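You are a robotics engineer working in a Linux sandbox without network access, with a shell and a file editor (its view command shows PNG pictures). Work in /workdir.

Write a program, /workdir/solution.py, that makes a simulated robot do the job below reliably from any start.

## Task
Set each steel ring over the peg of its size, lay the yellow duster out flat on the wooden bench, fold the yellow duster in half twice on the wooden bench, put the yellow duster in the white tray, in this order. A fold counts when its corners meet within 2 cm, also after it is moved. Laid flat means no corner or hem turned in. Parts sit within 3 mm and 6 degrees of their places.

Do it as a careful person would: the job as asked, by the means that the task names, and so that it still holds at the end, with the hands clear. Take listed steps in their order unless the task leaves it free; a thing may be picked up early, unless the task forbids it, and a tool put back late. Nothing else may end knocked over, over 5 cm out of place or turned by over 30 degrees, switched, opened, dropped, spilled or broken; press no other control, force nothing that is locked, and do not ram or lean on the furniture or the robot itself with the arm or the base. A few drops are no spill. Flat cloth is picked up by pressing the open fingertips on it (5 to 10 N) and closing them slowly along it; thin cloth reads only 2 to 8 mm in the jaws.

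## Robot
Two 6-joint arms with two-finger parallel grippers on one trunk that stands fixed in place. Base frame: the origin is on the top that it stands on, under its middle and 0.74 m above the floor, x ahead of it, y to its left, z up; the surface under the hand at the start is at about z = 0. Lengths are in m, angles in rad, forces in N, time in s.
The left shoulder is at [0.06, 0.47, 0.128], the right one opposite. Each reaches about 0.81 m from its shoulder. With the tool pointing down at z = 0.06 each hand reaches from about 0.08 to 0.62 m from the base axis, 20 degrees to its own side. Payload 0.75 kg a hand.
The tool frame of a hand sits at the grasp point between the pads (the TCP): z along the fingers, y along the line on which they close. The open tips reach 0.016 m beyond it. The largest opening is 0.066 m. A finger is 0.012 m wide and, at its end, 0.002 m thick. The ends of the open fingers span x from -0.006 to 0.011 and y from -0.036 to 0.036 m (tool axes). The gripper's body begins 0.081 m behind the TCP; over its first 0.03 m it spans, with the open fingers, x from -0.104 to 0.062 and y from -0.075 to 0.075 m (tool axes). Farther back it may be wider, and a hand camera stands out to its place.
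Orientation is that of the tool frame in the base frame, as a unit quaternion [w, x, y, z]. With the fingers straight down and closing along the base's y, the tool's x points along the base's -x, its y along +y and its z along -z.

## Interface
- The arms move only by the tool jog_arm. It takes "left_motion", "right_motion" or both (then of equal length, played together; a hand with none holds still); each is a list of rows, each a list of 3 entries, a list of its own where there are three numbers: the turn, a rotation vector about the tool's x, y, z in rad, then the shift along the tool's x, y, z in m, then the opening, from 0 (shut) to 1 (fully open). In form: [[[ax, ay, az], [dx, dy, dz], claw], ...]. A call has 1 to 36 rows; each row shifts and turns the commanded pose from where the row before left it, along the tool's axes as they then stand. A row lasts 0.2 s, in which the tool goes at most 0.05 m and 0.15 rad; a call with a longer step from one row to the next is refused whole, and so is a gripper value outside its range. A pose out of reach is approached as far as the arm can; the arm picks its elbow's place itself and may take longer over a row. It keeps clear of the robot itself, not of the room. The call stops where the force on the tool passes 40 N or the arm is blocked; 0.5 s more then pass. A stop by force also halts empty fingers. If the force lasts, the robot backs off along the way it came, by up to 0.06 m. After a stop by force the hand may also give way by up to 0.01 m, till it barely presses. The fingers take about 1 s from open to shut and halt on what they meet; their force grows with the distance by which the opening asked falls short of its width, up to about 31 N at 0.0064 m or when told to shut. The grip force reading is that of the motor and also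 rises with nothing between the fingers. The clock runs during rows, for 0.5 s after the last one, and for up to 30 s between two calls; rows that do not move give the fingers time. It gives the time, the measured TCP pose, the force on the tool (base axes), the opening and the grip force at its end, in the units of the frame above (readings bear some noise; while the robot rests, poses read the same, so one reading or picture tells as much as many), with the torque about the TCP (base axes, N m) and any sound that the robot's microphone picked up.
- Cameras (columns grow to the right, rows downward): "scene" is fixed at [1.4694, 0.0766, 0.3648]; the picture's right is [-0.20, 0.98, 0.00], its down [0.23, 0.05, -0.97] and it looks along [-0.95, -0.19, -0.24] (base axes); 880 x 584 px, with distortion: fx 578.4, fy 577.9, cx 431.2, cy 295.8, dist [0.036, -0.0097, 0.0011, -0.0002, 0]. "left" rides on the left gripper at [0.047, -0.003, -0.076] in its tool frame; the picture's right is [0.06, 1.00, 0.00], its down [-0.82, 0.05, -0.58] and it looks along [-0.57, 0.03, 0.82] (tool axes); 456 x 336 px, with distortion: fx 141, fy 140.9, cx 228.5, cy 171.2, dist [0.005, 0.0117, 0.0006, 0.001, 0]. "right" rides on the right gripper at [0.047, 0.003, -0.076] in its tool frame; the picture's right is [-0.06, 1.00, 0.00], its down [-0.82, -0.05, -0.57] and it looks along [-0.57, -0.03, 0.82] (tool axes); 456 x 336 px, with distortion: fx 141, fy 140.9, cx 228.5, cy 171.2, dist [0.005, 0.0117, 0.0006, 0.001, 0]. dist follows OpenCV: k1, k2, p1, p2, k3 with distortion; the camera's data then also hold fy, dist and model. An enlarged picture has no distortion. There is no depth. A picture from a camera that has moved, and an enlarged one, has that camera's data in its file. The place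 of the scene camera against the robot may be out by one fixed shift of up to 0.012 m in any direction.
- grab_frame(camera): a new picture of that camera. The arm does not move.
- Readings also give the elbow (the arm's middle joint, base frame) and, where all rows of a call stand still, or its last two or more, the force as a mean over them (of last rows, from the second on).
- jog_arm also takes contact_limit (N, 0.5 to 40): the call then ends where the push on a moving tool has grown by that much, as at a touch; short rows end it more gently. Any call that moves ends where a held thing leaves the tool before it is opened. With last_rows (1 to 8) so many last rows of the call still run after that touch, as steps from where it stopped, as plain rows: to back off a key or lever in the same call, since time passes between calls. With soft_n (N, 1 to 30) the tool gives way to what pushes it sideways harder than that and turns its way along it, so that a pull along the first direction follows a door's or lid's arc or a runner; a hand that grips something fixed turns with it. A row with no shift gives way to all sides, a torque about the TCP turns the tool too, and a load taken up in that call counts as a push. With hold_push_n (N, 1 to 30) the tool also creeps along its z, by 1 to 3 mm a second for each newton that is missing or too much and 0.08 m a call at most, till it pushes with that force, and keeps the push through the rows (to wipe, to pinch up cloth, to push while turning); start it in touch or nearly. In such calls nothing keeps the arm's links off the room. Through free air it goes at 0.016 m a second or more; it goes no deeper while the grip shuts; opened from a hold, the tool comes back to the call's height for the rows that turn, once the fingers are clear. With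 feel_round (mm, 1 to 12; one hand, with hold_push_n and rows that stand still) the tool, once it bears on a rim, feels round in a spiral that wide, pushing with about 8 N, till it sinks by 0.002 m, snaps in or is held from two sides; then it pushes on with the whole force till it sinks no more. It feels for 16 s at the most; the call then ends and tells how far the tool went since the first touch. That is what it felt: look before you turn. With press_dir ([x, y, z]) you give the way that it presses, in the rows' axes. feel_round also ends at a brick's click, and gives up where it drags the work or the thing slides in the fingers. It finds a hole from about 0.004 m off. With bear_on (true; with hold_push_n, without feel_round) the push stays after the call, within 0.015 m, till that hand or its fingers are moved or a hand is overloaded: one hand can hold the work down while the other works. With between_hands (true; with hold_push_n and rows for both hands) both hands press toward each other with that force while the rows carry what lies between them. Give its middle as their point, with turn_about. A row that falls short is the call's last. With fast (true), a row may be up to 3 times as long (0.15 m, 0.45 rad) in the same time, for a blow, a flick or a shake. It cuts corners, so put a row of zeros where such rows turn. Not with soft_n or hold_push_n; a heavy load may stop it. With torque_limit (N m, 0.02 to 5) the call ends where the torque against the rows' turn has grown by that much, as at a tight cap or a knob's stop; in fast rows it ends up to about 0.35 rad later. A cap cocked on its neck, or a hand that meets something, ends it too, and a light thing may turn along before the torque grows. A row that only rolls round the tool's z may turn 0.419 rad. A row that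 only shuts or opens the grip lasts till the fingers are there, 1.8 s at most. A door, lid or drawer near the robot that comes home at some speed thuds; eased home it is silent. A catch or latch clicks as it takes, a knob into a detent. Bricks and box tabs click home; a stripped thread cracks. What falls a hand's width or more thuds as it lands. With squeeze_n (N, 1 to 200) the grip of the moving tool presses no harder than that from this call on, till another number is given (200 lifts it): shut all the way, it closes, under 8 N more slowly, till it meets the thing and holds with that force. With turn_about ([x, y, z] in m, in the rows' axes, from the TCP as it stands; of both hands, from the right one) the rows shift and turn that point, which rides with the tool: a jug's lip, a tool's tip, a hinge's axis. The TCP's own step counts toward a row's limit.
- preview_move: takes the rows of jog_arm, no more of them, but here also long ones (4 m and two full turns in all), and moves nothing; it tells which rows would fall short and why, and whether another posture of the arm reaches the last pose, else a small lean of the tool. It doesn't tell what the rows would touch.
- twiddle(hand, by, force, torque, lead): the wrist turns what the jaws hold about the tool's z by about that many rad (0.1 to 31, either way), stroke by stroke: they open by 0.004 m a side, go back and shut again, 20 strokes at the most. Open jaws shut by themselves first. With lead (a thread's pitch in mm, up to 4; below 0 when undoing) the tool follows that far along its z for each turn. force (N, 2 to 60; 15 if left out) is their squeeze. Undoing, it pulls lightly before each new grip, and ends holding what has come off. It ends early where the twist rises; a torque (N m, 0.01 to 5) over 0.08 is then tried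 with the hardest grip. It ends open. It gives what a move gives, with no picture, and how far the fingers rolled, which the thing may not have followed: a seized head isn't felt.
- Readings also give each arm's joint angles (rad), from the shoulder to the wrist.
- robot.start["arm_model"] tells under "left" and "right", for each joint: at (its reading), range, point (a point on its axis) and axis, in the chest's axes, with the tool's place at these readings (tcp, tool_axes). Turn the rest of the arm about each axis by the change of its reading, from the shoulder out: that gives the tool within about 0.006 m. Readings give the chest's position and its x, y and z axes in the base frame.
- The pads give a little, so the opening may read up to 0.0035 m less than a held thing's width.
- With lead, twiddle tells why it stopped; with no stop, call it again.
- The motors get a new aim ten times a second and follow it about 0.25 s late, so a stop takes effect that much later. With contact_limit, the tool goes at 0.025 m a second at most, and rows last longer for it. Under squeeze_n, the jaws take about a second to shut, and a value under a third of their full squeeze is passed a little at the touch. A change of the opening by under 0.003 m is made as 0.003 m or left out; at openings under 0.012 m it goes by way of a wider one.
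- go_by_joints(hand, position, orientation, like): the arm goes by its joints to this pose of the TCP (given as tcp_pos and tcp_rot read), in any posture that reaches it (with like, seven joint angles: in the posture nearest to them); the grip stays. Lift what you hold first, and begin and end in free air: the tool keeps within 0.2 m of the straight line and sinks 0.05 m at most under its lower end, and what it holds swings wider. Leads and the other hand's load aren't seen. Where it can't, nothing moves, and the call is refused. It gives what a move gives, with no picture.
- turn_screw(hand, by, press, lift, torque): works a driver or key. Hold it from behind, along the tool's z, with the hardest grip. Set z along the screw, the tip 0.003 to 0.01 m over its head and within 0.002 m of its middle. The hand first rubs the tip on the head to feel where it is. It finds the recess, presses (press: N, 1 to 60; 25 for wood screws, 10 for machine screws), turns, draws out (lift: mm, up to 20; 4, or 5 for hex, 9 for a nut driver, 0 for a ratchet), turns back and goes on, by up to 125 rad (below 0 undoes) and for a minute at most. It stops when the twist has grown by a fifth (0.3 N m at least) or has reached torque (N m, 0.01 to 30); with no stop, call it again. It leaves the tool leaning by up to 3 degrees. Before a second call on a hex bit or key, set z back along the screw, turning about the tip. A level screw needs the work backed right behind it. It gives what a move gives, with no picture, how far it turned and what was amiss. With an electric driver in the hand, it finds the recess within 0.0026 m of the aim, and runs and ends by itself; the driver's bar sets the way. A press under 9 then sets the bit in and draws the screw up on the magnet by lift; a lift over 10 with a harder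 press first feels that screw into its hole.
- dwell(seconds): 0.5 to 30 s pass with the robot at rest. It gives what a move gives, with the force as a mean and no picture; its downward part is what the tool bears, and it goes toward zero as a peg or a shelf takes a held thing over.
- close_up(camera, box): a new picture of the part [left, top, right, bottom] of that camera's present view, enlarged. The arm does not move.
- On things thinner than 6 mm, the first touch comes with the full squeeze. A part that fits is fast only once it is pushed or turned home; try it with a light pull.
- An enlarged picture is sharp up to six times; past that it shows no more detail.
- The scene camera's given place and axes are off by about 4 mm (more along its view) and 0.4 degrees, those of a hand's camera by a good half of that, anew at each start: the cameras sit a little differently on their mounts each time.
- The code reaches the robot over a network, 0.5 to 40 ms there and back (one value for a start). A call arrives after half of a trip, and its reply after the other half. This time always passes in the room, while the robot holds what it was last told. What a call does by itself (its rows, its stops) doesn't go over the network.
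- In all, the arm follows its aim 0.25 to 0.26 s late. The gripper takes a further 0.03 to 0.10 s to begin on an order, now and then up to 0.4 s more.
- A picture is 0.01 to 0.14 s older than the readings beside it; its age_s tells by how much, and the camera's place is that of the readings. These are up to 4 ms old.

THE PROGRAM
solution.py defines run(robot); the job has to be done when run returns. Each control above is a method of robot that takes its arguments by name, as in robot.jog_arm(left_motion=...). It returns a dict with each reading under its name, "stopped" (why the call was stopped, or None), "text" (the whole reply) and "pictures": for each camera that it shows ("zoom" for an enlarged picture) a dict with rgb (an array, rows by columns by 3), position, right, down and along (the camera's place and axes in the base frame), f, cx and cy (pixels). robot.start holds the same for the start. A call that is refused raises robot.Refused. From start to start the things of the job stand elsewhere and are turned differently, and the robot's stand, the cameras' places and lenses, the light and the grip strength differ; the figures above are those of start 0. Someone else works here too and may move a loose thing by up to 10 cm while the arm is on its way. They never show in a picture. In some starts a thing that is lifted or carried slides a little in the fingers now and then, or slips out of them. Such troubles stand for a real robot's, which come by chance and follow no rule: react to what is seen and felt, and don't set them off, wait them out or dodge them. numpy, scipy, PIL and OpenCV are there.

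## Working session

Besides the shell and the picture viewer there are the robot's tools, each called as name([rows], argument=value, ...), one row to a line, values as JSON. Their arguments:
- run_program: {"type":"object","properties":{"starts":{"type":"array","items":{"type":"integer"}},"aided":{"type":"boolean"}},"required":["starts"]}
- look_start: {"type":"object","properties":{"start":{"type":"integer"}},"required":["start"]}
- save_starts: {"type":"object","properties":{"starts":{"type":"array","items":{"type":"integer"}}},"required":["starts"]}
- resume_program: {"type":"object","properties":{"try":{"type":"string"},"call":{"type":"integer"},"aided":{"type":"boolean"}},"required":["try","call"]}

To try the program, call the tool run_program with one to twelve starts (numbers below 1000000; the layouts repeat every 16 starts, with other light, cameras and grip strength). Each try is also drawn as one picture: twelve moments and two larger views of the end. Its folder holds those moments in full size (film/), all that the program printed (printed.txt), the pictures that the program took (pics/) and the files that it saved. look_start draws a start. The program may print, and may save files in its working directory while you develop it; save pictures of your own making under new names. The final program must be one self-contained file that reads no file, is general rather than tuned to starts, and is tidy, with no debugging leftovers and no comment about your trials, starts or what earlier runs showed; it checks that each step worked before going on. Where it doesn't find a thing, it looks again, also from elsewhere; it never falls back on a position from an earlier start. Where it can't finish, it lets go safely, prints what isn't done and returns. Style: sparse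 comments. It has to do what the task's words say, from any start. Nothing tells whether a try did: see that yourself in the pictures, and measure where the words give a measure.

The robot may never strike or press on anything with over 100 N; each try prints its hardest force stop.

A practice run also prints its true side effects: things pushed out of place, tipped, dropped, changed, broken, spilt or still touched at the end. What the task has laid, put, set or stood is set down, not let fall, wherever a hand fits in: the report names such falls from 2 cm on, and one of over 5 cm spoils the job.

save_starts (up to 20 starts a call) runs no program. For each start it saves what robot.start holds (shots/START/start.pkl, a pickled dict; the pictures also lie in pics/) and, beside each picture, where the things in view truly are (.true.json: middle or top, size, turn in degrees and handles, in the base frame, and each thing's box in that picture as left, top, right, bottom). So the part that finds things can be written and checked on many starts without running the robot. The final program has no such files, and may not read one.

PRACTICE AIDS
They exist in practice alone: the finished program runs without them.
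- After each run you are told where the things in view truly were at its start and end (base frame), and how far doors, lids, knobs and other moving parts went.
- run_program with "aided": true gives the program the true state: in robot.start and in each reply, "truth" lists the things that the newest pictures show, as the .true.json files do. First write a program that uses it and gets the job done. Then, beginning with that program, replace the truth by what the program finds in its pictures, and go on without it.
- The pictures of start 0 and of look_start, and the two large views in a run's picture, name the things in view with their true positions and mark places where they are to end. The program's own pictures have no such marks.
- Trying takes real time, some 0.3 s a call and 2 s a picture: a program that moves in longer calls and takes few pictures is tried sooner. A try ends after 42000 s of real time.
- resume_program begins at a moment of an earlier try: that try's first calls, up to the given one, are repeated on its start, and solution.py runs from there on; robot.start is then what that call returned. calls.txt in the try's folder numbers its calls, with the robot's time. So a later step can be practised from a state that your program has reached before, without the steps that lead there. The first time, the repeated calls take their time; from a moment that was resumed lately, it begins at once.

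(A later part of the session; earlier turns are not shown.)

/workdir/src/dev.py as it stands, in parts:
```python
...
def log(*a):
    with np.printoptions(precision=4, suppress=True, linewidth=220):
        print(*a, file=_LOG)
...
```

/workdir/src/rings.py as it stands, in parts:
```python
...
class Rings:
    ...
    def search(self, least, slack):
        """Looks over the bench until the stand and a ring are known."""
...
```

View /tmp/a.png

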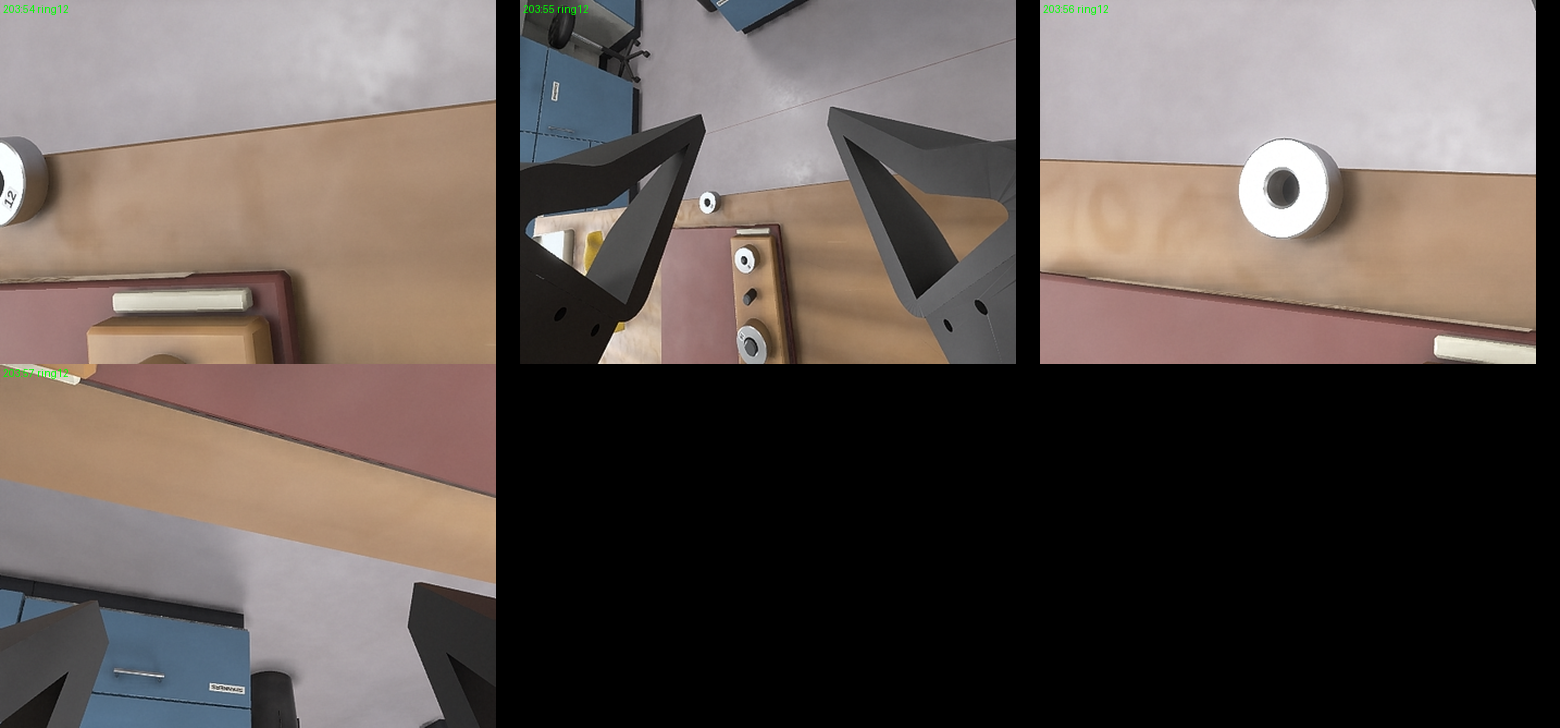

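```bash
cd /workdir; for f in core see sheet rings cloth dev; do cp src/$f.py src/${f}_v11.py; done
for s in 197 198 202 196 199 200; do echo == $s; grep -n "out of reach, approached" runs/032_start$s/log.txt | cut -c1-120 | head -12; done; grep -h "PACKET" runs/032_start{193,196,197,199,200,201,202,203}/log.txt | grep -v "mid\|late\|low" | cut -c1-220
```

```text
== 197
305:  [631s t=166.0 #160] R [0.718, -0.158, 0.171, 2.994, -0.832, -0.689] e [-22.2, -2.7, -7.8][28, 84, 102] F [-12.5, -
326:  [723s t=191.0 #174] R [0.454, -0.232, 0.2, 0.543, -0.0, 0.0] e [195.6, 122.5, -16.8][161, 677, 1] F [-0.3, -1.2, -
329:  [756s t=200.2 #177] R [0.719, -0.159, 0.17, 2.993, -0.832, -0.689] e [-31.5, -7.9, -14.0][19, 117, 103] F [-13.1, 
347:  [824s t=219.5 #189] R [0.291, 0.017, 0.059, 1.135, 0.85, 0.0] e [411.9, -110.3, -2.5][-614, -47, 10] F [0.5, 0.5, 
350:  [844s t=224.1 #192] R [0.261, -0.046, 0.074, 1.135, 0.85, -0.0] e [27.2, 65.3, 2.0][57, 27, -53] F [0.3, 2.2, 0.5]
351:  [847s t=224.8 #193] R [0.26, -0.047, 0.028, 1.137, 0.854, -0.001] e [27.6, 65.2, 46.4][55, 21, -48] F [0.7, 4.5, -
352:  [850s t=225.6 #194] R [0.261, -0.046, 0.024, 1.135, 0.85, -0.0] e [26.4, 63.9, 49.9][51, 29, -42] F [0.0, 3.4, -1.
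354:  [852s t=226.3 #195] R [0.265, -0.041, 0.035, 1.137, 0.87, -0.003] e [22.2, 58.8, 37.8][50, 7, -40] F [1.1, 5.0, -1
355:  [855s t=227.0 #196] R [0.261, -0.046, 0.024, 1.135, 0.85, -0.0] e [26.7, 58.8, 44.3][53, 12, -47] F [2.0, 4.6, -1.
== 198
342:  [702s t=181.0 #183] R [0.252, -0.043, 0.029, 1.145, 0.776, -0.004] e [11.4, 3.2, 33.0][1, 14, -14] F [-2.1, -5.9, 
343:  [705s t=181.7 #184] R [0.254, -0.042, 0.026, 1.135, 0.772, 0.0] e [9.6, 2.7, 35.8][15, 19, -21] F [-2.3, -4.7, 1.1
350:  [728s t=187.0 #189] R [0.249, -0.046, 0.058, 1.144, 0.749, 0.0] e [-1.4, 1.5, -26.9][-1, -4, 4] F [-1.3, 3.0, -4.2
351:  [730s t=187.8 #190] R [0.249, -0.046, 0.091, 1.144, 0.749, 0.0] e [-1.2, 1.0, -55.6][-6, -4, 9] F [-0.4, 3.4, -3.7
352:  [733s t=188.6 #191] R [0.247, -0.045, 0.064, 1.138, 0.745, 0.009] e [0.4, -0.1, -26.7][-2, 4, 1] F [0.2, 4.0, -3.9
== 202
312:  [627s t=163.9 #161] R [0.743, -0.223, 0.171, 2.899, -0.832, -0.689] e [-31.9, -4.3, -5.5][24, 105, 112] F [-10.9, 
326:  [701s t=182.8 #171] R [0.282, 0.018, 0.062, 1.135, 0.85, 0.0] e [6.8, 1.6, 5.3][31, 2, -36] F [-0.2, 1.6, 2.0] w 3
328:  [708s t=184.1 #173] R [0.253, -0.046, 0.082, 1.135, 0.85, -0.0] e [29.0, 50.4, -21.5][34, -19, -33] F [2.0, 6.9, -
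329:  [712s t=184.8 #174] R [0.251, -0.047, 0.036, 1.145, 0.854, -0.004] e [31.3, 50.9, 24.9][28, -23, -31] F [2.5, 6.7,
330:  [716s t=185.6 #175] R [0.253, -0.046, 0.032, 1.135, 0.85, 0.0] e [29.2, 50.1, 28.6][38, -19, -35] F [3.0, 6.8, -3.
332:  [719s t=186.3 #176] R [0.257, -0.042, 0.044, 1.125, 0.87, 0.003] e [24.1, 45.4, 18.7][46, -34, -36] F [3.0, 6.6, -
333:  [722s t=187.0 #177] R [0.253, -0.046, 0.032, 1.135, 0.85, 0.0] e [28.5, 49.1, 30.5][27, -15, -29] F [3.4, 7.1, -4.
335:  [726s t=187.8 #178] R [0.257, -0.042, 0.044, 1.125, 0.87, 0.003] e [23.7, 44.2, 20.5][40, -34, -33] F [3.3, 6.2, -
336:  [729s t=188.5 #179] R [0.253, -0.046, 0.032, 1.135, 0.85, 0.0] e [28.1, 48.3, 31.9][30, -15, -31] F [3.3, 6.5, -4.
338:  [732s t=189.2 #180] R [0.281, 0.002, 0.057, 1.165, 0.835, -0.031] e [0.1, -0.1, 7.0][0, 0, 0] F [3.4, 6.0, -3.7] w
== 196
283:  [588s t=147.2 #143] R [0.299, 0.019, 0.07, 1.137, 0.905, -0.036] e [-4.4, -11.3, -9.4][21, -85, 1] F [1.1, 0.4, 1.
== 199
364:  [746s t=186.8 #189] L [0.578, 0.112, 0.044, -1.098, 0.222, -0.014] e [-16.5, -15.5, -7.7][18, -10, -47] F [-9.9, 5
385:  [891s t=203.5 #205] L [0.25, 0.382, 0.057, -1.571, 0.4, -0.0] e [25.1, -479.7, 377.0][61, 650, -34] F [0.8, -4.3, 
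== 200
289:  [530s t=145.7 #149] R [0.255, -0.043, 0.029, 1.125, 0.719, 0.007] e [-1.6, -4.5, -4.1][32, 0, -14] F [-0.4, -0.7, 
293:  [539s t=148.4 #152] R [0.255, -0.043, 0.067, 1.125, 0.719, 0.007] e [-2.0, -7.3, -51.3][34, -25, -18] F [0.5, 0.9,
PACKET tidy laid own [[288, 274, 1], [285, 277, 1], [281, 270, 2], [280, 282, 2]] spread 12 open 0.28 top 0.022 excess [8, 2, 4, 9, 6, 6, 4, 2, 6, 3, 0] leeway 30.0
PACKET tidy ironed own [[287, 269, 1], [284, 272, 1], [278, 266, 2], [278, 276, 2]] spread 11 open 0.27 top 0.022 excess [8, 3, 1, 9, 5, 7, 3, 2, 9, 6, -1] leeway 30.0
PACKET tidy slid own [[251, 33, 1], [249, 36, 1], [243, 30, 2], [242, 41, 2]] spread 12 open 0.26 top 0.022 excess [7, 3, 1, 7, 3, 5, 3] leeway 30.0
PACKET stow up own [[265, 31, 1], [263, 36, 2], [260, 32, 3], [258, 55, 3]] spread 25 open 0.21 top 0.034
PACKET check stowed own [[550, 301, 5], [548, 307, 6], [544, 306, 7], [537, 329, 6]] spread 31 open 0.26 top 0.027 excess [4, 4, 5] leeway 30.0
PACKET tidy laid own [[282, 279, 5], [287, 282, 1], [278, 289, 12], [276, 292, 6]] spread 16 open 0.27 top 0.016 excess [8, 3, 5, 11, 1, 5, 2, 2, 1, 0, 2] leeway 30.0
PACKET tidy ironed own [[279, 277, 4], [284, 281, 1], [272, 286, 8], [272, 291, 4]] spread 16 open 0.28 top 0.016 excess [7, 1, 7, 11, 3, 5, 3, 6, 2, 2, -1] leeway 30.0
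PACKET tidy slid own [[264, 8, 4], [269, 12, 1], [257, 16, 9], [256, 21, 4]] spread 16 open 0.27 top 0.016 excess [7, 2, 8, 9, 3, 5, 3] leeway 30.0
PACKET stow up own [[278, 16, 3], [281, 20, 1], [268, 25, 3], [268, 29, 2]] spread 16 open 0.21 top 0.033
PACKET check stowed own [[554, 265, 9], [553, 267, 5], [543, 276, 13], [542, 277, 9]] spread 17 open 0.26 top 0.024 excess [11, 8, 8] leeway 30.0
PACKET tidy laid own [[291, 276, 1], [285, 284, 15], [286, 276, 8], [286, 278, 1]] spread 17 open 0.25 top 0.015 excess [4, 3, 4, 5, 3, 4, 1, 3, 2, 4, -1] leeway 30.0
PACKET tidy ironed own [[287, 275, 1], [281, 283, 16], [281, 276, 7], [283, 277, 1]] spread 18 open 0.26 top 0.016 excess [4, 2, 1, 5, 3, 4, 2, 5, 2, 5, -3] leeway 30.0
PACKET tidy slid own [[255, 16, 1], [248, 24, 16], [249, 17, 7], [250, 18, 1]] spread 18 open 0.26 top 0.016 excess [2, 1, 1, 5, 3, 3, 3] leeway 30.0
PACKET stow up own [[270, 19, 1], [271, 33, 16], [268, 20, 8], [269, 21, 1]] spread 21 open 0.21 top 0.034
PACKET check stowed own [[546, 263, 5], [545, 278, 19], [548, 263, 13], [547, 264, 6]] spread 21 open 0.25 top 0.035 excess [10, 1, 1] leeway 30.0
PACKET tidy laid own [[288, 283, 3], [288, 280, 1], [293, 279, 1], [299, 304, 15]] spread 30 open 0.27 top 0.015 excess [7, 1, 4, 4, 0, 3, 0, -1, 4, 3, 1] leeway 30.0
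PACKET tidy ironed own [[283, 283, 3], [284, 279, 1], [288, 277, 1], [284, 290, 14]] spread 19 open 0.27 top 0.014 excess [5, 2, 4, 5, 0, 4, 0, 3, 6, 6, -2] leeway 30.0
PACKET tidy slid own [[256, 21, 3], [257, 17, 1], [261, 16, 1], [257, 29, 14]] spread 19 open 0.27 top 0.014 excess [5, 2, 5, 5, -2, 2, -2] leeway 30.0
PACKET stow up own [[270, 29, 3], [271, 25, 1], [272, 23, 1], [274, 38, 14]] spread 20 open 0.2 top 0.035
PACKET check stowed own [[538, 283, 7], [538, 280, 6], [536, 279, 5], [539, 295, 19]] spread 21 open 0.25 top 0.028 excess [7, 2, 1] leeway 30.0
PACKET tidy laid own [[289, 275, 1], [290, 277, 2], [287, 272, 2], [290, 285, 13]] spread 17 open 0.26 top 0.02 excess [6, 1, 2, 4, 5, 3, 4, -1, 0, -1, 1] leeway 30.0
PACKET tidy ironed own [[283, 271, 1], [284, 272, 2], [281, 267, 2], [281, 277, 12]] spread 14 open 0.27 top 0.019 excess [6, 3, 0, 4, 6, 3, 4, 3, 4, 1, -2] leeway 30.0
PACKET tidy slid own [[281, 1, 1], [282, 2, 2], [279, -3, 2], [279, 7, 12]] spread 14 open 0.27 top 0.019 excess [6, 3, 1, 4, 6, 2, 4] leeway 30.0
PACKET stow up own [[292, 8, 1], [293, 10, 2], [291, 7, 2], [291, 21, 10]] spread 16 open 0.2 top 0.032
PACKET check stowed own [[544, 282, 5], [545, 284, 6], [543, 282, 6], [540, 294, 16]] spread 17 open 0.24 top 0.029 excess [8, 3, 1] leeway 30.0
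PACKET tidy laid own [[288, 377, 1], [283, 385, 1], [282, 378, 4], [284, 395, 17]] spread 24 open 0.27 top 0.032 excess [11, 69, 3, 9, 0, 7, 1, 1, 1, 0, 2] leeway 30.0
PACKET tidy ironed own [[283, 375, 1], [278, 383, 1], [277, 377, 3], [277, 390, 11]] spread 19 open 0.26 top 0.02 excess [9, 1, 2, 8, 3, 5, 0, 5, 2, 3, -1] leeway 30.0
PACKET tidy slid own [[261, 129, 1], [255, 136, 1], [254, 130, 3], [254, 143, 11]] spread 19 open 0.26 top 0.02 excess [10, 1, 1, 7, 0, 5, -2] leeway 30.0
PACKET stow up own [[275, 126, 1], [271, 133, 2], [271, 127, 3], [269, 147, 10]] spread 24 open 0.21 top 0.038
PACKET check stowed own [[548, 382, 5], [546, 390, 6], [547, 387, 7], [541, 409, 15]] spread 30 open 0.24 top 0.038 excess [3, 4, 1] leeway 30.0
PACKET tidy laid own [[285, 277, 1], [284, 286, 2], [288, 276, 6], [290, 285, 1]] spread 11 open 0.25 top 0.019 excess [1, 0, 4, -2, 5, 0, 3, 3, -1, 1, -1] leeway 30.0
PACKET tidy ironed own [[280, 274, 1], [279, 283, 2], [281, 273, 6], [285, 283, 1]] spread 12 open 0.26 top 0.019 excess [0, 3, -1, 0, 3, 0, 1, 5, 0, 1, -2] leeway 30.0
PACKET tidy slid own [[255, 53, 1], [253, 63, 1], [255, 54, 6], [260, 62, 1]] spread 11 open 0.25 top 0.019 excess [0, 3, 0, 1, 3, 1, 1] leeway 30.0
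PACKET stow up own [[271, 53, 1], [268, 66, 3], [270, 62, 6], [271, 64, 1]] spread 13 open 0.2 top 0.036
PACKET check stowed own [[548, 306, 7], [546, 322, 7], [547, 320, 9], [546, 312, 5]] spread 16 open 0.24 top 0.034 excess [14, 3, 0] leeway 30.0
PACKET tidy laid own [[277, 276, 1], [283, 285, 1], [280, 279, 4], [278, 283, 2]] spread 11 open 0.25 top 0.016 excess [3, 0, 1, 0, 5, 0, 5, 0, 0, 1, 0] leeway 30.0
PACKET tidy ironed own [[270, 270, 1], [275, 279, 1], [269, 272, 3], [269, 278, 2]] spread 10 open 0.26 top 0.016 excess [3, 2, -1, 1, 4, 1, 0, 7, 4, 6, -5] leeway 30.0
PACKET tidy slid own [[262, 2, 1], [267, 10, 1], [261, 4, 4], [260, 10, 2]] spread 9 open 0.26 top 0.016 excess [4, 3, -1, 3, 6, 2, 4] leeway 30.0
PACKET stow up own [[274, 12, 1], [274, 20, 1], [274, 19, 4], [273, 20, 2]] spread 8 open 0.2 top 0.035
PACKET check stowed own [[545, 289, 5], [541, 292, 5], [542, 295, 9], [542, 293, 6]] spread 8 open 0.25 top 0.027 excess [6, 1, 2] leeway 30.0
```

```bash
cd /workdir; python3 exp/util.py 6 320 'zoom (laid|ironed|stowed)|packet (ironed|stowed)|up stow' runs/032_start{193,196,197,199,200,201}
```

```text
(no output)
```

View /tmp/a.png

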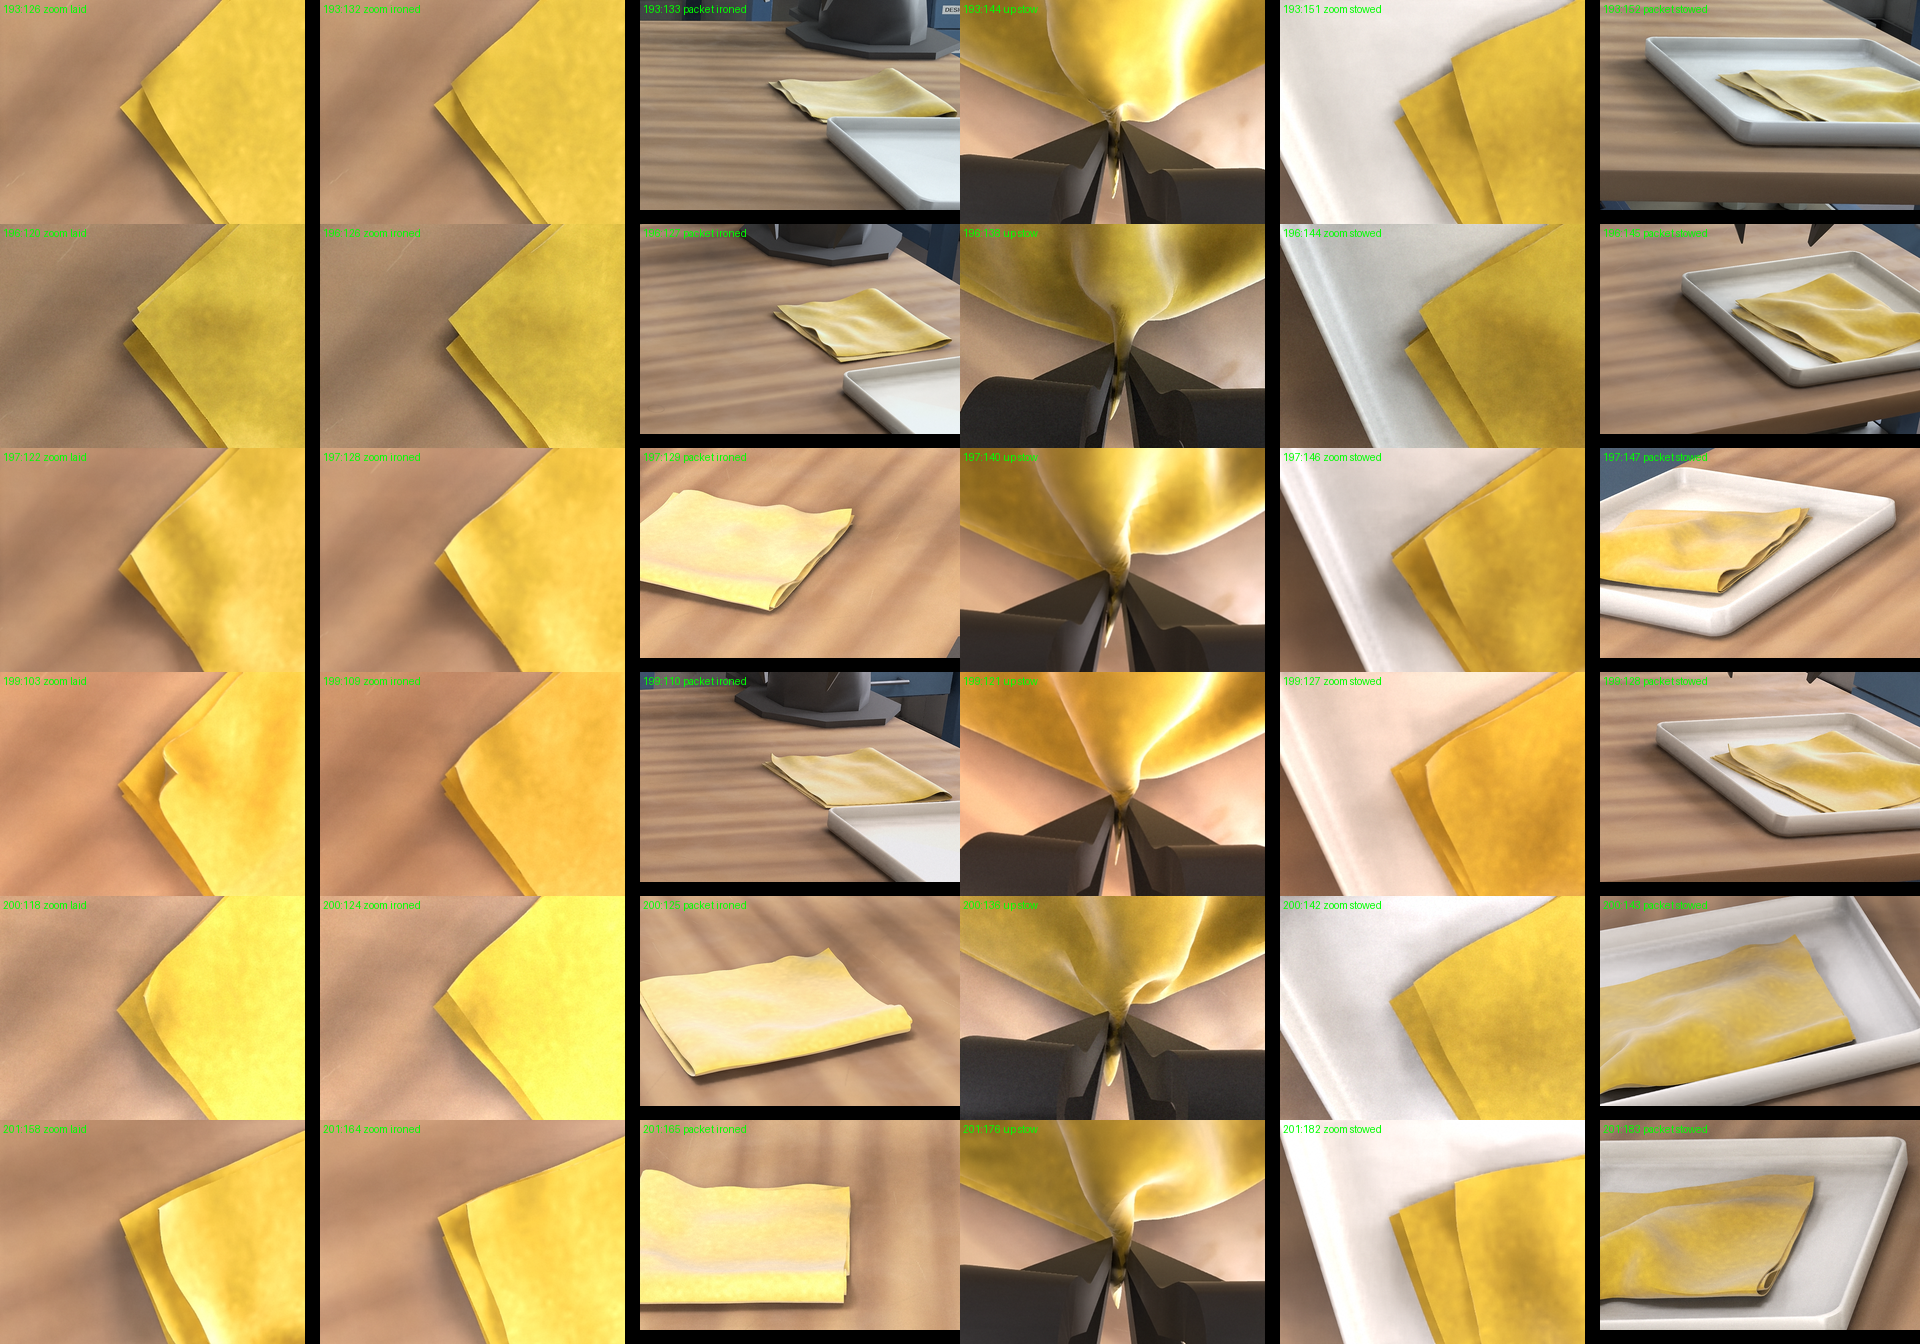

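```bash
cd /workdir; for s in 197 199 200 201 193 196 202 203; do echo == $s; grep -n "^MEASURE\|^ENDS\|^JAWS shut\|^PACKET fold2\|^PACKET tidy laid\|^PINCH\|^IRON\|^TAMP" runs/032_start$s/log.txt | grep -v "PINCH fold2\|PINCH stow" | sed -E 's/^[0-9]+://; s/ENDS over.*own/ENDS own/; s/JAWS shut.*own/JAWS own/; s/(PINCH [a-z0-9]+ [a-z]+ [0-9]+).* w /\1 w /; s/(IRON [a-z]+ \[[^]]*\] [0-9]+).*/\1/; s/moved.*own/own/; s/ err .*//; s/spread.*//' | tail -22 | cut -c1-150; done
```

```text
== 197
PINCH first left 36 w 2.2 OK
PINCH trail right 33 w 1.9 OK
PINCH apex left 33 w 1.6 OK
IRON right [142. -68.] 12
TAMP own 3 z 0
IRON left [143. 221.] 4
TAMP own 2 z 0
MEASURE 0 blunt [3, 0, 9, 0] sides [294, 290, 292, 294] dents [1, 2, 1, 1] own [3, 0, 1, 2] z [3, 1, 12, 1]
IRON left [435. 219.] 9
TAMP own 1 z 0
MEASURE 0 blunt [3, -1, 5, 0] sides [294, 293, 294, 293] dents [1, 1, 2, 2] own [3, 0, 1, 2] z [4, 1, 9, 1]
PINCH fold1 left 45 w 2.2 OK
PINCH fold1 right 45 w 2.6 OK
MEASURE 1 blunt [3, 2, 1, 1] sides [147, 294, 147, 293] dents [0, 1, 1, 1] moved [[1, 1], [-2, 1], [0, -1], [0, 0]]
ENDS own [[291, 276, 2], [283, 564, -13], [281, 575, -4], [286, 280, 5]]
JAWS own [[291, 276, 2], [283, 566, -12], [281, 575, -2], [286, 280, 5]]
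PACKET fold2 mid own [[291, 276, 2], [315, 464, 112], [298, 462, 126], [286, 280, 5]] 
PACKET fold2 late own [[291, 276, 2], [290, 380, 96], [281, 363, 101], [286, 280, 5]] 
PACKET fold2 low own [[291, 276, 2], [283, 320, 67], [292, 294, 52], [286, 280, 5]] 
PACKET tidy laid own [[291, 276, 1], [285, 284, 15], [286, 276, 8], [286, 278, 1]] 
IRON left [279. 281.] 3
TAMP own 1 z 1
== 199
PINCH first left 36 w 1.8 OK
PINCH trail right 33 w 1.3 OK
PINCH apex left 33 w 1.3 OK
IRON right [157. -72.] 6
TAMP own 1 z 0
IRON left [148. 217.] 6
TAMP own 0 z 0
MEASURE 0 blunt [1, 1, 6, 1] sides [293, 288, 292, 294] dents [1, 3, 1, 1] own [1, 2, 3, 0] z [1, 2, 10, 1]
PINCH fold1 left 45 w 1.8 OK
PINCH fold1 right 45 w 2.2 OK
MEASURE 1 blunt [1, 1, 2, 2] sides [147, 294, 146, 293] dents [0, 0, 1, 0] moved [[0, 0], [-2, 0], [0, 0], [-1, 0]]
ENDS own [[281, 574, -11], [287, 281, 2], [293, 279, 1], [293, 551, -11]]
JAWS own [[283, 576, -2], [287, 281, 2], [293, 279, 1], [297, 557, -9]]
PACKET fold2 mid own [[284, 442, 134], [288, 281, 3], [293, 279, 1], [305, 444, 114]] 
PACKET fold2 late own [[283, 361, 97], [288, 281, 3], [293, 279, 1], [301, 373, 80]] 
PACKET fold2 low own [[285, 319, 63], [288, 281, 3], [293, 279, 1], [299, 343, 56]] 
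PACKET tidy laid own [[288, 283, 3], [288, 280, 1], [293, 279, 1], [299, 304, 15]] 
IRON left [283. 281.] 3
TAMP own 3 z 1
== 200
TAMP own 0 z 23
IRON left [131. 208.] 12
TAMP own 3 z 2
PINCH pair left 33 w 0.0 FAIL
PINCH pair right 33 w 1.3 OK
PINCH pair left 37 w 9.0 OK
IRON right [148. -64.] 4
TAMP own 1 z 0
IRON left [142. 229.] 9
TAMP own 2 z 0
MEASURE 0 blunt [2, 2, 8, 1] sides [291, 291, 290, 294] dents [3, 1, 2, 1] own [1, 0, 3, 2] z [1, 16, 9, 9]
PINCH fold1 left 45 w 1.8 OK
PINCH fold1 right 45 w 1.8 OK
MEASURE 1 blunt [3, 2, 2, 3] sides [147, 296, 146, 297] dents [0, 1, 0, 0] moved [[1, -2], [0, -1], [0, 0], [0, -1]]
ENDS own [[289, 275, 1], [288, 280, 1], [281, 575, -3], [290, 560, -12]]
JAWS own [[289, 275, 1], [288, 280, 1], [282, 574, 4], [291, 563, -8]]
PACKET fold2 mid own [[289, 275, 1], [288, 279, 1], [280, 437, 135], [299, 451, 124]] 
PACKET fold2 late own [[289, 275, 1], [288, 279, 1], [291, 314, 81], [289, 347, 90]] 
PACKET fold2 low own [[289, 275, 1], [288, 279, 1], [293, 286, 39], [289, 314, 57]] 
PACKET tidy laid own [[289, 275, 1], [290, 277, 2], [287, 272, 2], [290, 285, 13]] 
IRON left [282. 277.] 1
TAMP own 3 z 1
== 201
MEASURE 0 blunt [0, 16, 0, 1] sides [294, 286, 294, 291] dents [5, 0, 1, 0] own [0, 1, 2, 3] z [1, 20, 1, 1]
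IRON right [444.  38.] 16
TAMP own 1 z 0
MEASURE 0 blunt [0, 7, 0, 2] sides [292, 286, 294, 292] dents [4, 1, 0, 1] own [0, 1, 2, 3] z [1, 15, 1, 1]
PINCH pair left 33 w 1.4 OK
PINCH pair right 33 w 1.4 OK
IRON right [151.  20.] 2
TAMP own 1 z 0
IRON left [146. 309.] 2
TAMP own 2 z 0
MEASURE 0 blunt [1, -2, 4, -1] sides [291, 291, 294, 292] dents [1, 1, 1, 1] own [1, 0, 3, 2] z [1, 1, 7, 1]
PINCH fold1 left 45 w 1.8 OK
PINCH fold1 right 45 w 1.8 OK
MEASURE 1 blunt [3, 4, 2, 1] sides [146, 297, 145, 296] dents [1, 1, 0, 1] moved [[0, -2], [0, -3], [0, -1], [0, 0]]
ENDS own [[287, 378, 1], [284, 386, 3], [281, 671, -17], [285, 658, -19]]
JAWS own [[287, 378, 1], [284, 386, 3], [282, 678, -2], [291, 670, -10]]
PACKET fold2 mid own [[288, 378, 1], [284, 385, 3], [284, 538, 142], [291, 543, 132]] 
PACKET fold2 late own [[288, 377, 1], [284, 385, 3], [282, 452, 100], [289, 463, 94]] 
PACKET fold2 low own [[288, 377, 1], [284, 385, 3], [280, 412, 61], [285, 432, 65]] 
PACKET tidy laid own [[288, 377, 1], [283, 385, 1], [282, 378, 4], [284, 395, 17]] 
IRON left [279. 378.] 2
TAMP own 2 z 1
== 193
TAMP own 0 z 0
IRON left [145. 227.] 13
TAMP own 3 z 0
MEASURE 0 blunt [-1, 6, 4, 4] sides [291, 290, 294, 291] dents [2, 1, 2, 1] own [0, 1, 2, 3] z [1, 14, 1, 9]
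PINCH pair left 33 w 1.4 OK
PINCH pair right 33 w 1.6 OK
IRON right [148. -71.] 1
TAMP own 1 z 0
IRON left [146. 223.] 5
TAMP own 2 z 0
MEASURE 0 blunt [1, 0, 3, 1] sides [294, 290, 294, 294] dents [2, 1, 1, 2] own [1, 0, 3, 2] z [1, 9, 1, 1]
PINCH fold1 left 45 w 1.8 OK
PINCH fold1 right 45 w 1.8 OK
MEASURE 1 blunt [3, 4, 3, 1] sides [148, 296, 146, 297] dents [1, 1, 0, 1] moved [[0, -1], [0, -2], [-1, 0], [0, 0]]
ENDS own [[287, 275, 1], [283, 279, 7], [280, 574, -10], [285, 568, -6]]
JAWS own [[287, 275, 1], [283, 279, 7], [281, 576, 0], [286, 569, 2]]
PACKET fold2 mid own [[287, 275, 1], [283, 279, 7], [282, 437, 135], [287, 436, 126]] 
PACKET fold2 late own [[287, 275, 1], [283, 279, 7], [278, 344, 97], [283, 346, 91]] 
PACKET fold2 low own [[287, 275, 1], [283, 279, 7], [278, 304, 62], [283, 308, 57]] 
PACKET tidy laid own [[288, 274, 1], [285, 277, 1], [281, 270, 2], [280, 282, 2]] 
IRON left [277. 268.] 3
TAMP own 2 z 0
== 196
PINCH apex left 33 w 1.4 OK
IRON left [151. 212.] 4
TAMP own 1 z 7
PINCH first left 42 w 2.5 OK
PINCH trail right 33 w 1.4 OK
PINCH apex left 33 w 1.4 OK
IRON right [157. -73.] 0
TAMP own 0 z 0
IRON left [145. 217.] 7
TAMP own 3 z 1
MEASURE 0 blunt [-1, 2, -1, 2] sides [293, 289, 292, 292] dents [2, 0, 0, 1] own [0, 1, 2, 3] z [4, 3, 3, 1]
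PINCH fold1 left 45 w 1.8 OK
PINCH fold1 right 45 w 1.8 OK
MEASURE 1 blunt [1, 4, 3, 2] sides [148, 295, 148, 294] dents [1, 2, 0, 1] moved [[0, 1], [0, 1], [1, 2], [0, 1]]
ENDS own [[281, 279, 5], [287, 283, 1], [276, 566, -21], [275, 568, -11]]
JAWS own [[281, 279, 5], [287, 283, 1], [283, 577, -9], [277, 573, 0]]
PACKET fold2 mid own [[281, 279, 5], [287, 283, 1], [283, 439, 141], [277, 434, 134]] 
PACKET fold2 late own [[281, 279, 5], [287, 283, 1], [284, 346, 98], [280, 337, 83]] 
PACKET fold2 low own [[281, 279, 5], [287, 283, 1], [285, 316, 65], [282, 310, 47]] 
PACKET tidy laid own [[282, 279, 5], [287, 282, 1], [278, 289, 12], [276, 292, 6]] 
IRON left [275. 279.] 4
TAMP own 0 z 0
== 202
PINCH first left 36 w 1.5 OK
PINCH trail right 33 w 1.5 OK
PINCH apex left 33 w 1.8 OK
IRON right [143. -58.] -6 off [-1.9 -1.8  2.8] roll -1/35 tilt 0.00 F 6.4 [2.3 4.5 9.6] roll -0.069 -0.06
TAMP own 0 z 0
IRON left [139. 226.] 17
TAMP own 1 z 0
MEASURE 0 blunt [-4, 6, 2, 8] sides [288, 291, 289, 290] dents [1, 2, 1, 3] own [0, 3, 2, 1] z [4, 3, 1, 12]
PINCH fold1 left 45 w 2.1 OK
PINCH fold1 right 45 w 2.1 OK
MEASURE 1 blunt [2, 1, 6, 5] sides [143, 297, 146, 298] dents [1, 1, 0, 0] moved [[0, 0], [0, -1], [1, 1], [-1, 0]]
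ENDS own [[285, 277, 7], [287, 565, 12], [290, 572, -16], [290, 285, 1]]
JAWS own [[285, 277, 7], [285, 563, 11], [291, 576, -3], [290, 285, 1]]
PACKET fold2 mid own [[285, 276, 7], [281, 416, 127], [288, 434, 142], [290, 285, 1]] 
PACKET fold2 late own [[285, 276, 7], [287, 331, 74], [288, 338, 98], [290, 285, 1]] 
PACKET fold2 low own [[285, 277, 7], [289, 306, 39], [289, 307, 66], [290, 285, 1]] 
PACKET tidy laid own [[285, 277, 1], [284, 286, 2], [288, 276, 6], [290, 285, 1]] 
IRON left [279. 276.] 3
TAMP own 1 z 1
== 203
PINCH first left 36 w 1.7 OK
PINCH trail right 33 w 1.7 OK
PINCH apex left 33 w 1.7 OK
IRON right [127. -59.] 6
TAMP own 0 z 0
IRON left [138. 233.] 15
TAMP own 3 z 0
MEASURE 0 blunt [-1, 3, 4, 5] sides [292, 288, 292, 294] dents [2, 2, 1, 2] own [0, 1, 2, 3] z [1, 1, 1, 8]
PINCH fold1 left 45 w 1.9 OK
PINCH fold1 right 45 w 1.9 OK
MEASURE 1 blunt [0, 3, 4, 7] sides [146, 298, 147, 301] dents [1, 1, 1, 2] moved [[0, 0], [-1, 0], [-1, 0], [0, 0]]
ENDS own [[277, 276, 1], [283, 285, 2], [285, 573, -18], [281, 571, -1]]
JAWS own [[277, 276, 1], [283, 285, 2], [287, 577, -9], [282, 569, 5]]
PACKET fold2 mid own [[278, 276, 1], [283, 285, 2], [295, 460, 134], [290, 454, 122]] 
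PACKET fold2 late own [[278, 276, 1], [283, 285, 2], [279, 357, 100], [275, 348, 88]] 
PACKET fold2 low own [[278, 276, 1], [283, 285, 2], [285, 307, 62], [286, 300, 45]] 
PACKET tidy laid own [[277, 276, 1], [283, 285, 1], [280, 279, 4], [278, 283, 2]] 
IRON left [276. 279.] 1
TAMP own 1 z 0
```

```bash
cd /workdir; python3 - <<'E'
import re,glob,ast
import numpy as np
rows=[]
for f in sorted(glob.glob('runs/0[23][0-9]_start*/log.txt')):
    run=int(f[5:8])
    if run<27: continue
    seq=[];kind=None;over=None
    for l in open(f):
        if l.startswith('PINCH apex'): kind='A'
        if l.startswith('PINCH pair'): kind='P'
        if l.startswith('PINCH fold1 left'): seq.append('FOLD'); 
        if l.startswith('SHEET'):
            m=re.search(r'blunt (\[.*?\])',l); over=ast.literal_eval(m[1])
        if l.startswith('MEASURE 0') and ' z ' in l:
            b=ast.literal_eval(re.search(r'blunt (\[.*?\])',l)[1]); z=ast.literal_eval(re.search(r' z (\[.*?\])',l)[1])
            seq.append(f"{kind or '-'} z{z} b{b}".replace(', ',',')); rows.append((kind,z,b,over)); kind=None
    if run>=30: print(f[5:-8],' | '.join(seq))
for k in 'AP':
    R=[r for r in rows if r[0]==k]; z=np.array([r[1] for r in R]); b=np.array([r[2] for r in R])
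    print(k,len(R),'FL z<=5',(z[:,2]<=5).mean().round(2),'FR z<=5',(z[:,1]<=5).mean().round(2),'FL flat&sharp',((z[:,2]<=5)&(b[:,2]<=7.5)).mean().round(2),'pass now',((b[:,2]<=7.5)&(b[:,1]<=4.5)&(b[:,0]<=8)&(b[:,3]<=8)).mean().round(2),'pass new',((z[:,2]<=5)&(b[:,2]<=7.5)&(b[:,1]<=4.5)&(b[:,0]<=8)&(b[:,3]<=8)).mean().round(2))
R=[r for r in rows if r[2][2]<9]
print(sorted((r[1][2],r[2][2],r[3][2]) for r in R))
E
```

```text
030_start160 A z[2,1,1,1] b[1,0,22,2] | - z[2,1,1,1] b[0,0,12,1] | P z[1,1,1,14] b[-1,0,2,10] | FOLD
030_start161 P z[1,1,1,2] b[2,0,15,1] | - z[1,1,1,2] b[3,0,13,1] | P z[6,16,3,23] b[1,7,2,17]
030_start162 A z[10,9,1,1] b[1,12,-1,3] | P z[1,1,2,2] b[2,1,3,1] | FOLD | A z[1,1,16,18] b[-1,13,10,11] | - z[1,1,16,18] b[-1,10,10,11]
030_start163 A z[8,5,6,1] b[-1,6,-2,2] | FOLD | P z[1,2,12,15] b[10,1,11,1]
030_start168 
030_start169 A z[1,11,1,1] b[-1,12,5,4] | P z[2,9,6,1] b[3,3,5,-1] | FOLD
030_start170 A z[5,1,1,6] b[-1,2,6,5] | FOLD | A z[6,4,11,6] b[3,6,10,0] | FOLD
030_start171 A z[2,1,1,1] b[-2,13,1,4] | - z[2,1,1,1] b[-1,12,0,4] | P z[17,1,2,5] b[12,0,4,3] | - z[17,1,2,5] b[12,0,3,3] | P z[2,1,1,1] b[-2,3,3,3] | FOLD
030_start172 P z[7,1,8,1] b[4,5,2,0] | FOLD | P z[5,9,2,16] b[-1,12,4,13]
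030_start173 A z[10,2,2,1] b[-10,3,3,4] | P z[6,6,1,1] b[4,0,4,0] | FOLD
030_start174 A z[15,1,1,1] b[-1,2,1,2] | P z[1,6,1,1] b[2,1,2,-1] | FOLD
030_start175 P z[12,2,1,1] b[10,1,20,3] | - z[12,2,1,1] b[10,1,12,3] | P z[4,1,6,7] b[0,5,3,5] | FOLD
031_start176 P z[9,1,12,1] b[4,1,11,0] | - z[9,1,11,1] b[4,1,6,1] | FOLD
031_start177 A z[1,3,9,11] b[-1,2,7,6] | FOLD
031_start178 A z[4,1,15,11] b[-2,3,9,8] | FOLD | P z[1,1,1,1] b[1,0,14,1] | - z[1,1,1,1] b[2,1,3,1] | FOLD
031_start179 A z[6,1,1,1] b[5,2,7,1] | FOLD
031_start184 P z[1,16,8,9] b[4,9,99,4] | - z[1,16,13,9] b[4,9,99,4] | P z[1,9,2,6] b[1,6,-1,4] | FOLD
031_start185 A z[3,1,1,15] b[0,11,0,3] | P z[8,1,1,1] b[4,0,1,0] | FOLD
031_start186 A z[1,1,1,7] b[1,3,3,6] | FOLD | A z[1,6,7,9] b[-1,7,4,15] | - z[1,6,7,1] b[-1,7,4,4] | P z[1,2,10,12] b[3,-1,6,9] | FOLD
031_start187 A z[8,1,1,1] b[1,2,3,2] | FOLD | A z[1,1,9,1] b[0,4,17,0] | - z[1,1,8,1] b[0,5,4,0] | FOLD
031_start188 
031_start189 P z[9,15,2,1] b[4,8,3,1] | P z[1,1,1,2] b[0,2,1,4] | FOLD
031_start190 A z[11,1,1,4] b[0,3,4,1] | FOLD
031_start191 A z[2,1,6,1] b[4,0,14,0] | - z[2,1,5,1] b[4,0,4,1] | FOLD
032_start192 A z[14,1,7,1] b[8,1,11,0] | - z[14,1,5,1] b[8,1,6,-1] | FOLD | A z[2,18,10,5] b[2,17,6,5] | - z[2,16,10,5] b[1,14,7,6] | P z[1,1,2,1] b[4,3,5,0] | FOLD
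032_start193 A z[1,14,1,9] b[-1,6,4,4] | P z[1,9,1,1] b[1,0,3,1] | FOLD
032_start194 P z[1,4,11,1] b[15,-5,20,2] | - z[1,3,12,1] b[14,-2,8,1] | P z[9,6,3,1] b[1,15,-1,3] | - z[9,4,3,1] b[1,4,-1,3] | P z[6,1,7,5] b[3,1,4,1] | FOLD | A z[1,1,3,5] b[3,5,2,4] | P z[1,1,1,5] b[2,4,14,5]
032_start195 P z[9,1,15,7] b[3,0,21,1] | - z[9,1,21,7] b[3,0,13,2] | P z[1,1,1,1] b[1,1,1,1] | FOLD | A z[3,8,1,21] b[-1,4,1,16] | - z[3,8,1,21] b[0,4,1,15] | P z[1,7,1,11] b[3,2,1,5] | FOLD
032_start196 A z[4,3,3,1] b[-1,2,-1,2] | FOLD
032_start197 A z[3,1,12,1] b[3,0,9,0] | - z[4,1,9,1] b[3,-1,5,0] | FOLD
032_start198 A z[9,3,23,11] b[1,7,11,10] | P z[6,1,1,1] b[4,1,99,99] | - z[6,1,1,1] b[5,1,99,99] | - z[6,1,1,1] b[4,1,8,1] | FOLD
032_start199 A z[1,2,10,1] b[1,1,6,1] | FOLD
032_start200 P z[1,16,9,9] b[2,2,8,1] | FOLD
032_start201 A z[1,20,1,1] b[0,16,0,1] | - z[1,15,1,1] b[0,7,0,2] | P z[1,1,7,1] b[1,-2,4,-1] | FOLD
032_start202 A z[4,3,1,12] b[-4,6,2,8] | FOLD
032_start203 A z[1,1,1,8] b[-1,3,4,5] | FOLD
A 75 FL z<=5 0.72 FR z<=5 0.76 FL flat&sharp 0.68 pass now 0.29 pass new 0.24
P 100 FL z<=5 0.73 FR z<=5 0.73 FL flat&sharp 0.56 pass now 0.32 pass new 0.27
[(1, -4, -2), (1, -3, -1), (1, -1, -1), (1, 0, 0), (1, 0, 0), (1, 0, 0), (1, 0, 1), (1, 0, 1), (1, 0, 1), (1, 0, 1), (1, 0, 1), (1, 0, 1), (1, 0, 1), (1, 0, 1), (1, 0, 1), (1, 0, 2), (1, 1, 0), (1, 1, 1), (1, 1, 1), (1, 1, 1), (1, 1, 1), (1, 1, 1), (1, 1, 1), (1, 1, 1), (1, 1, 1), (1, 1, 1), (1, 1, 1), (1, 1, 1), (1, 1, 1), (1, 1, 1), (1, 1, 1), (1, 1, 1), (1, 1, 1), (1, 1, 1), (1, 1, 2), (1, 1, 2), (1, 1, 2), (1, 1, 2), (1, 1, 2), (1, 1, 2), (1, 1, 2), (1, 1, 2), (1, 1, 2), (1, 1, 2), (1, 1, 2), (1, 1, 3), (1, 1, 3), (1, 1, 3), (1, 1, 3), (1, 1, 3), (1, 1, 3), (1, 1, 3), (1, 2, 1), (1, 2, 1), (1, 2, 2), (1, 2, 2), (1, 2, 2), (1, 2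, 2), (1, 2, 2), (1, 2, 2), (1, 2, 3), (1, 2, 3), (1, 2, 3), (1, 2, 3), (1, 2, 3), (1, 2, 3), (1, 2, 4), (1, 3, 2), (1, 3, 3), (1, 3, 3), (1, 3, 3), (1, 3, 3), (1, 3, 3), (1, 3, 3), (1, 3, 3), (1, 3, 3), (1, 3, 4), (1, 3, 4), (1, 3, 4), (1, 3, 4), (1, 3, 4), (1, 3, 4), (1, 3, 4), (1, 3, 4), (1, 3, 4), (1, 3, 4), (1, 3, 5), (1, 3, 5), (1, 3, 6), (1, 3, 7), (1, 4, 4), (1, 4, 4), (1, 4, 4), (1, 4, 4), (1, 4, 4), (1, 4, 4), (1, 4, 4), (1, 4, 4), (1, 4, 5), (1, 4, 5), (1, 4, 5), (1, 4, 5), (1, 4, 5), (1, 4, 5), (1, 4, 5), (1, 4, 5), (1, 4, 5), (1, 4, 5), (1, 5, 4), (1, 5, 4), (1, 5, 5), (1, 5, 5), (1, 5, 5), (1, 5, 5), (1, 5, 5), (1, 5, 5), (1, 5, 5), (1, 5, 6), (1, 5, 6), (1, 5, 7), (1, 6, 6), (1, 6, 7), (1, 6, 7), (1, 7, 7), (1, 7, 13), (1, 8, 8), (1, 8, 9), (2, -1, 2), (2, 0, 2), (2, 2, 3), (2, 3, 2), (2, 3, 3), (2, 3, 4), (2, 3, 5), (2, 4, 4), (2, 4, 5), (2, 5, 4), (2, 5, 6), (3, -1, -2), (3, -1, -2), (3, -1, -2), (3, 1, 1), (3, 1, 1), (3, 2, 1), (3, 2, 3), (3, 3, 3), (3, 3, 3), (3, 5, 4), (4, 6, 6), (5, 2, 2), (5, 2, 2), (5, 2, 4), (5, 3, 3), (5, 4, 4), (5, 6, 5), (5, 6, 6), (6, -2, -2), (6, 3, 0), (6, 3, 1), (6, 3, 2), (6, 3, 3), (6, 5, 5), (7, 1, 1), (7, 2, 0), (7, 2, 0), (7, 4, 2), (7, 4, 3), (7, 4, 4), (7, 4, 4), (7, 6, 5), (8, 2, 1), (8, 4, 3), (8, 6, 4), (8, 7, 8), (8, 8, 7), (9, 4, 3), (9, 4, 3), (9, 5, 4), (9, 7, 6), (9, 8, 7), (10, 5, 2), (10, 6, 4), (10, 6, 5), (10, 6, 5), (10, 6, 5), (10, 6, 6), (10, 7, 4), (10, 7, 5), (10, 8, 7), (11, 2, 2), (11, 2, 2), (11, 3, 2), (11, 3, 2), (11, 3, 2), (11, 3, 2), (11, 3, 3), (11, 4, 2), (11, 4, 3), (11, 6, 4), (12, 8, 7)]
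```

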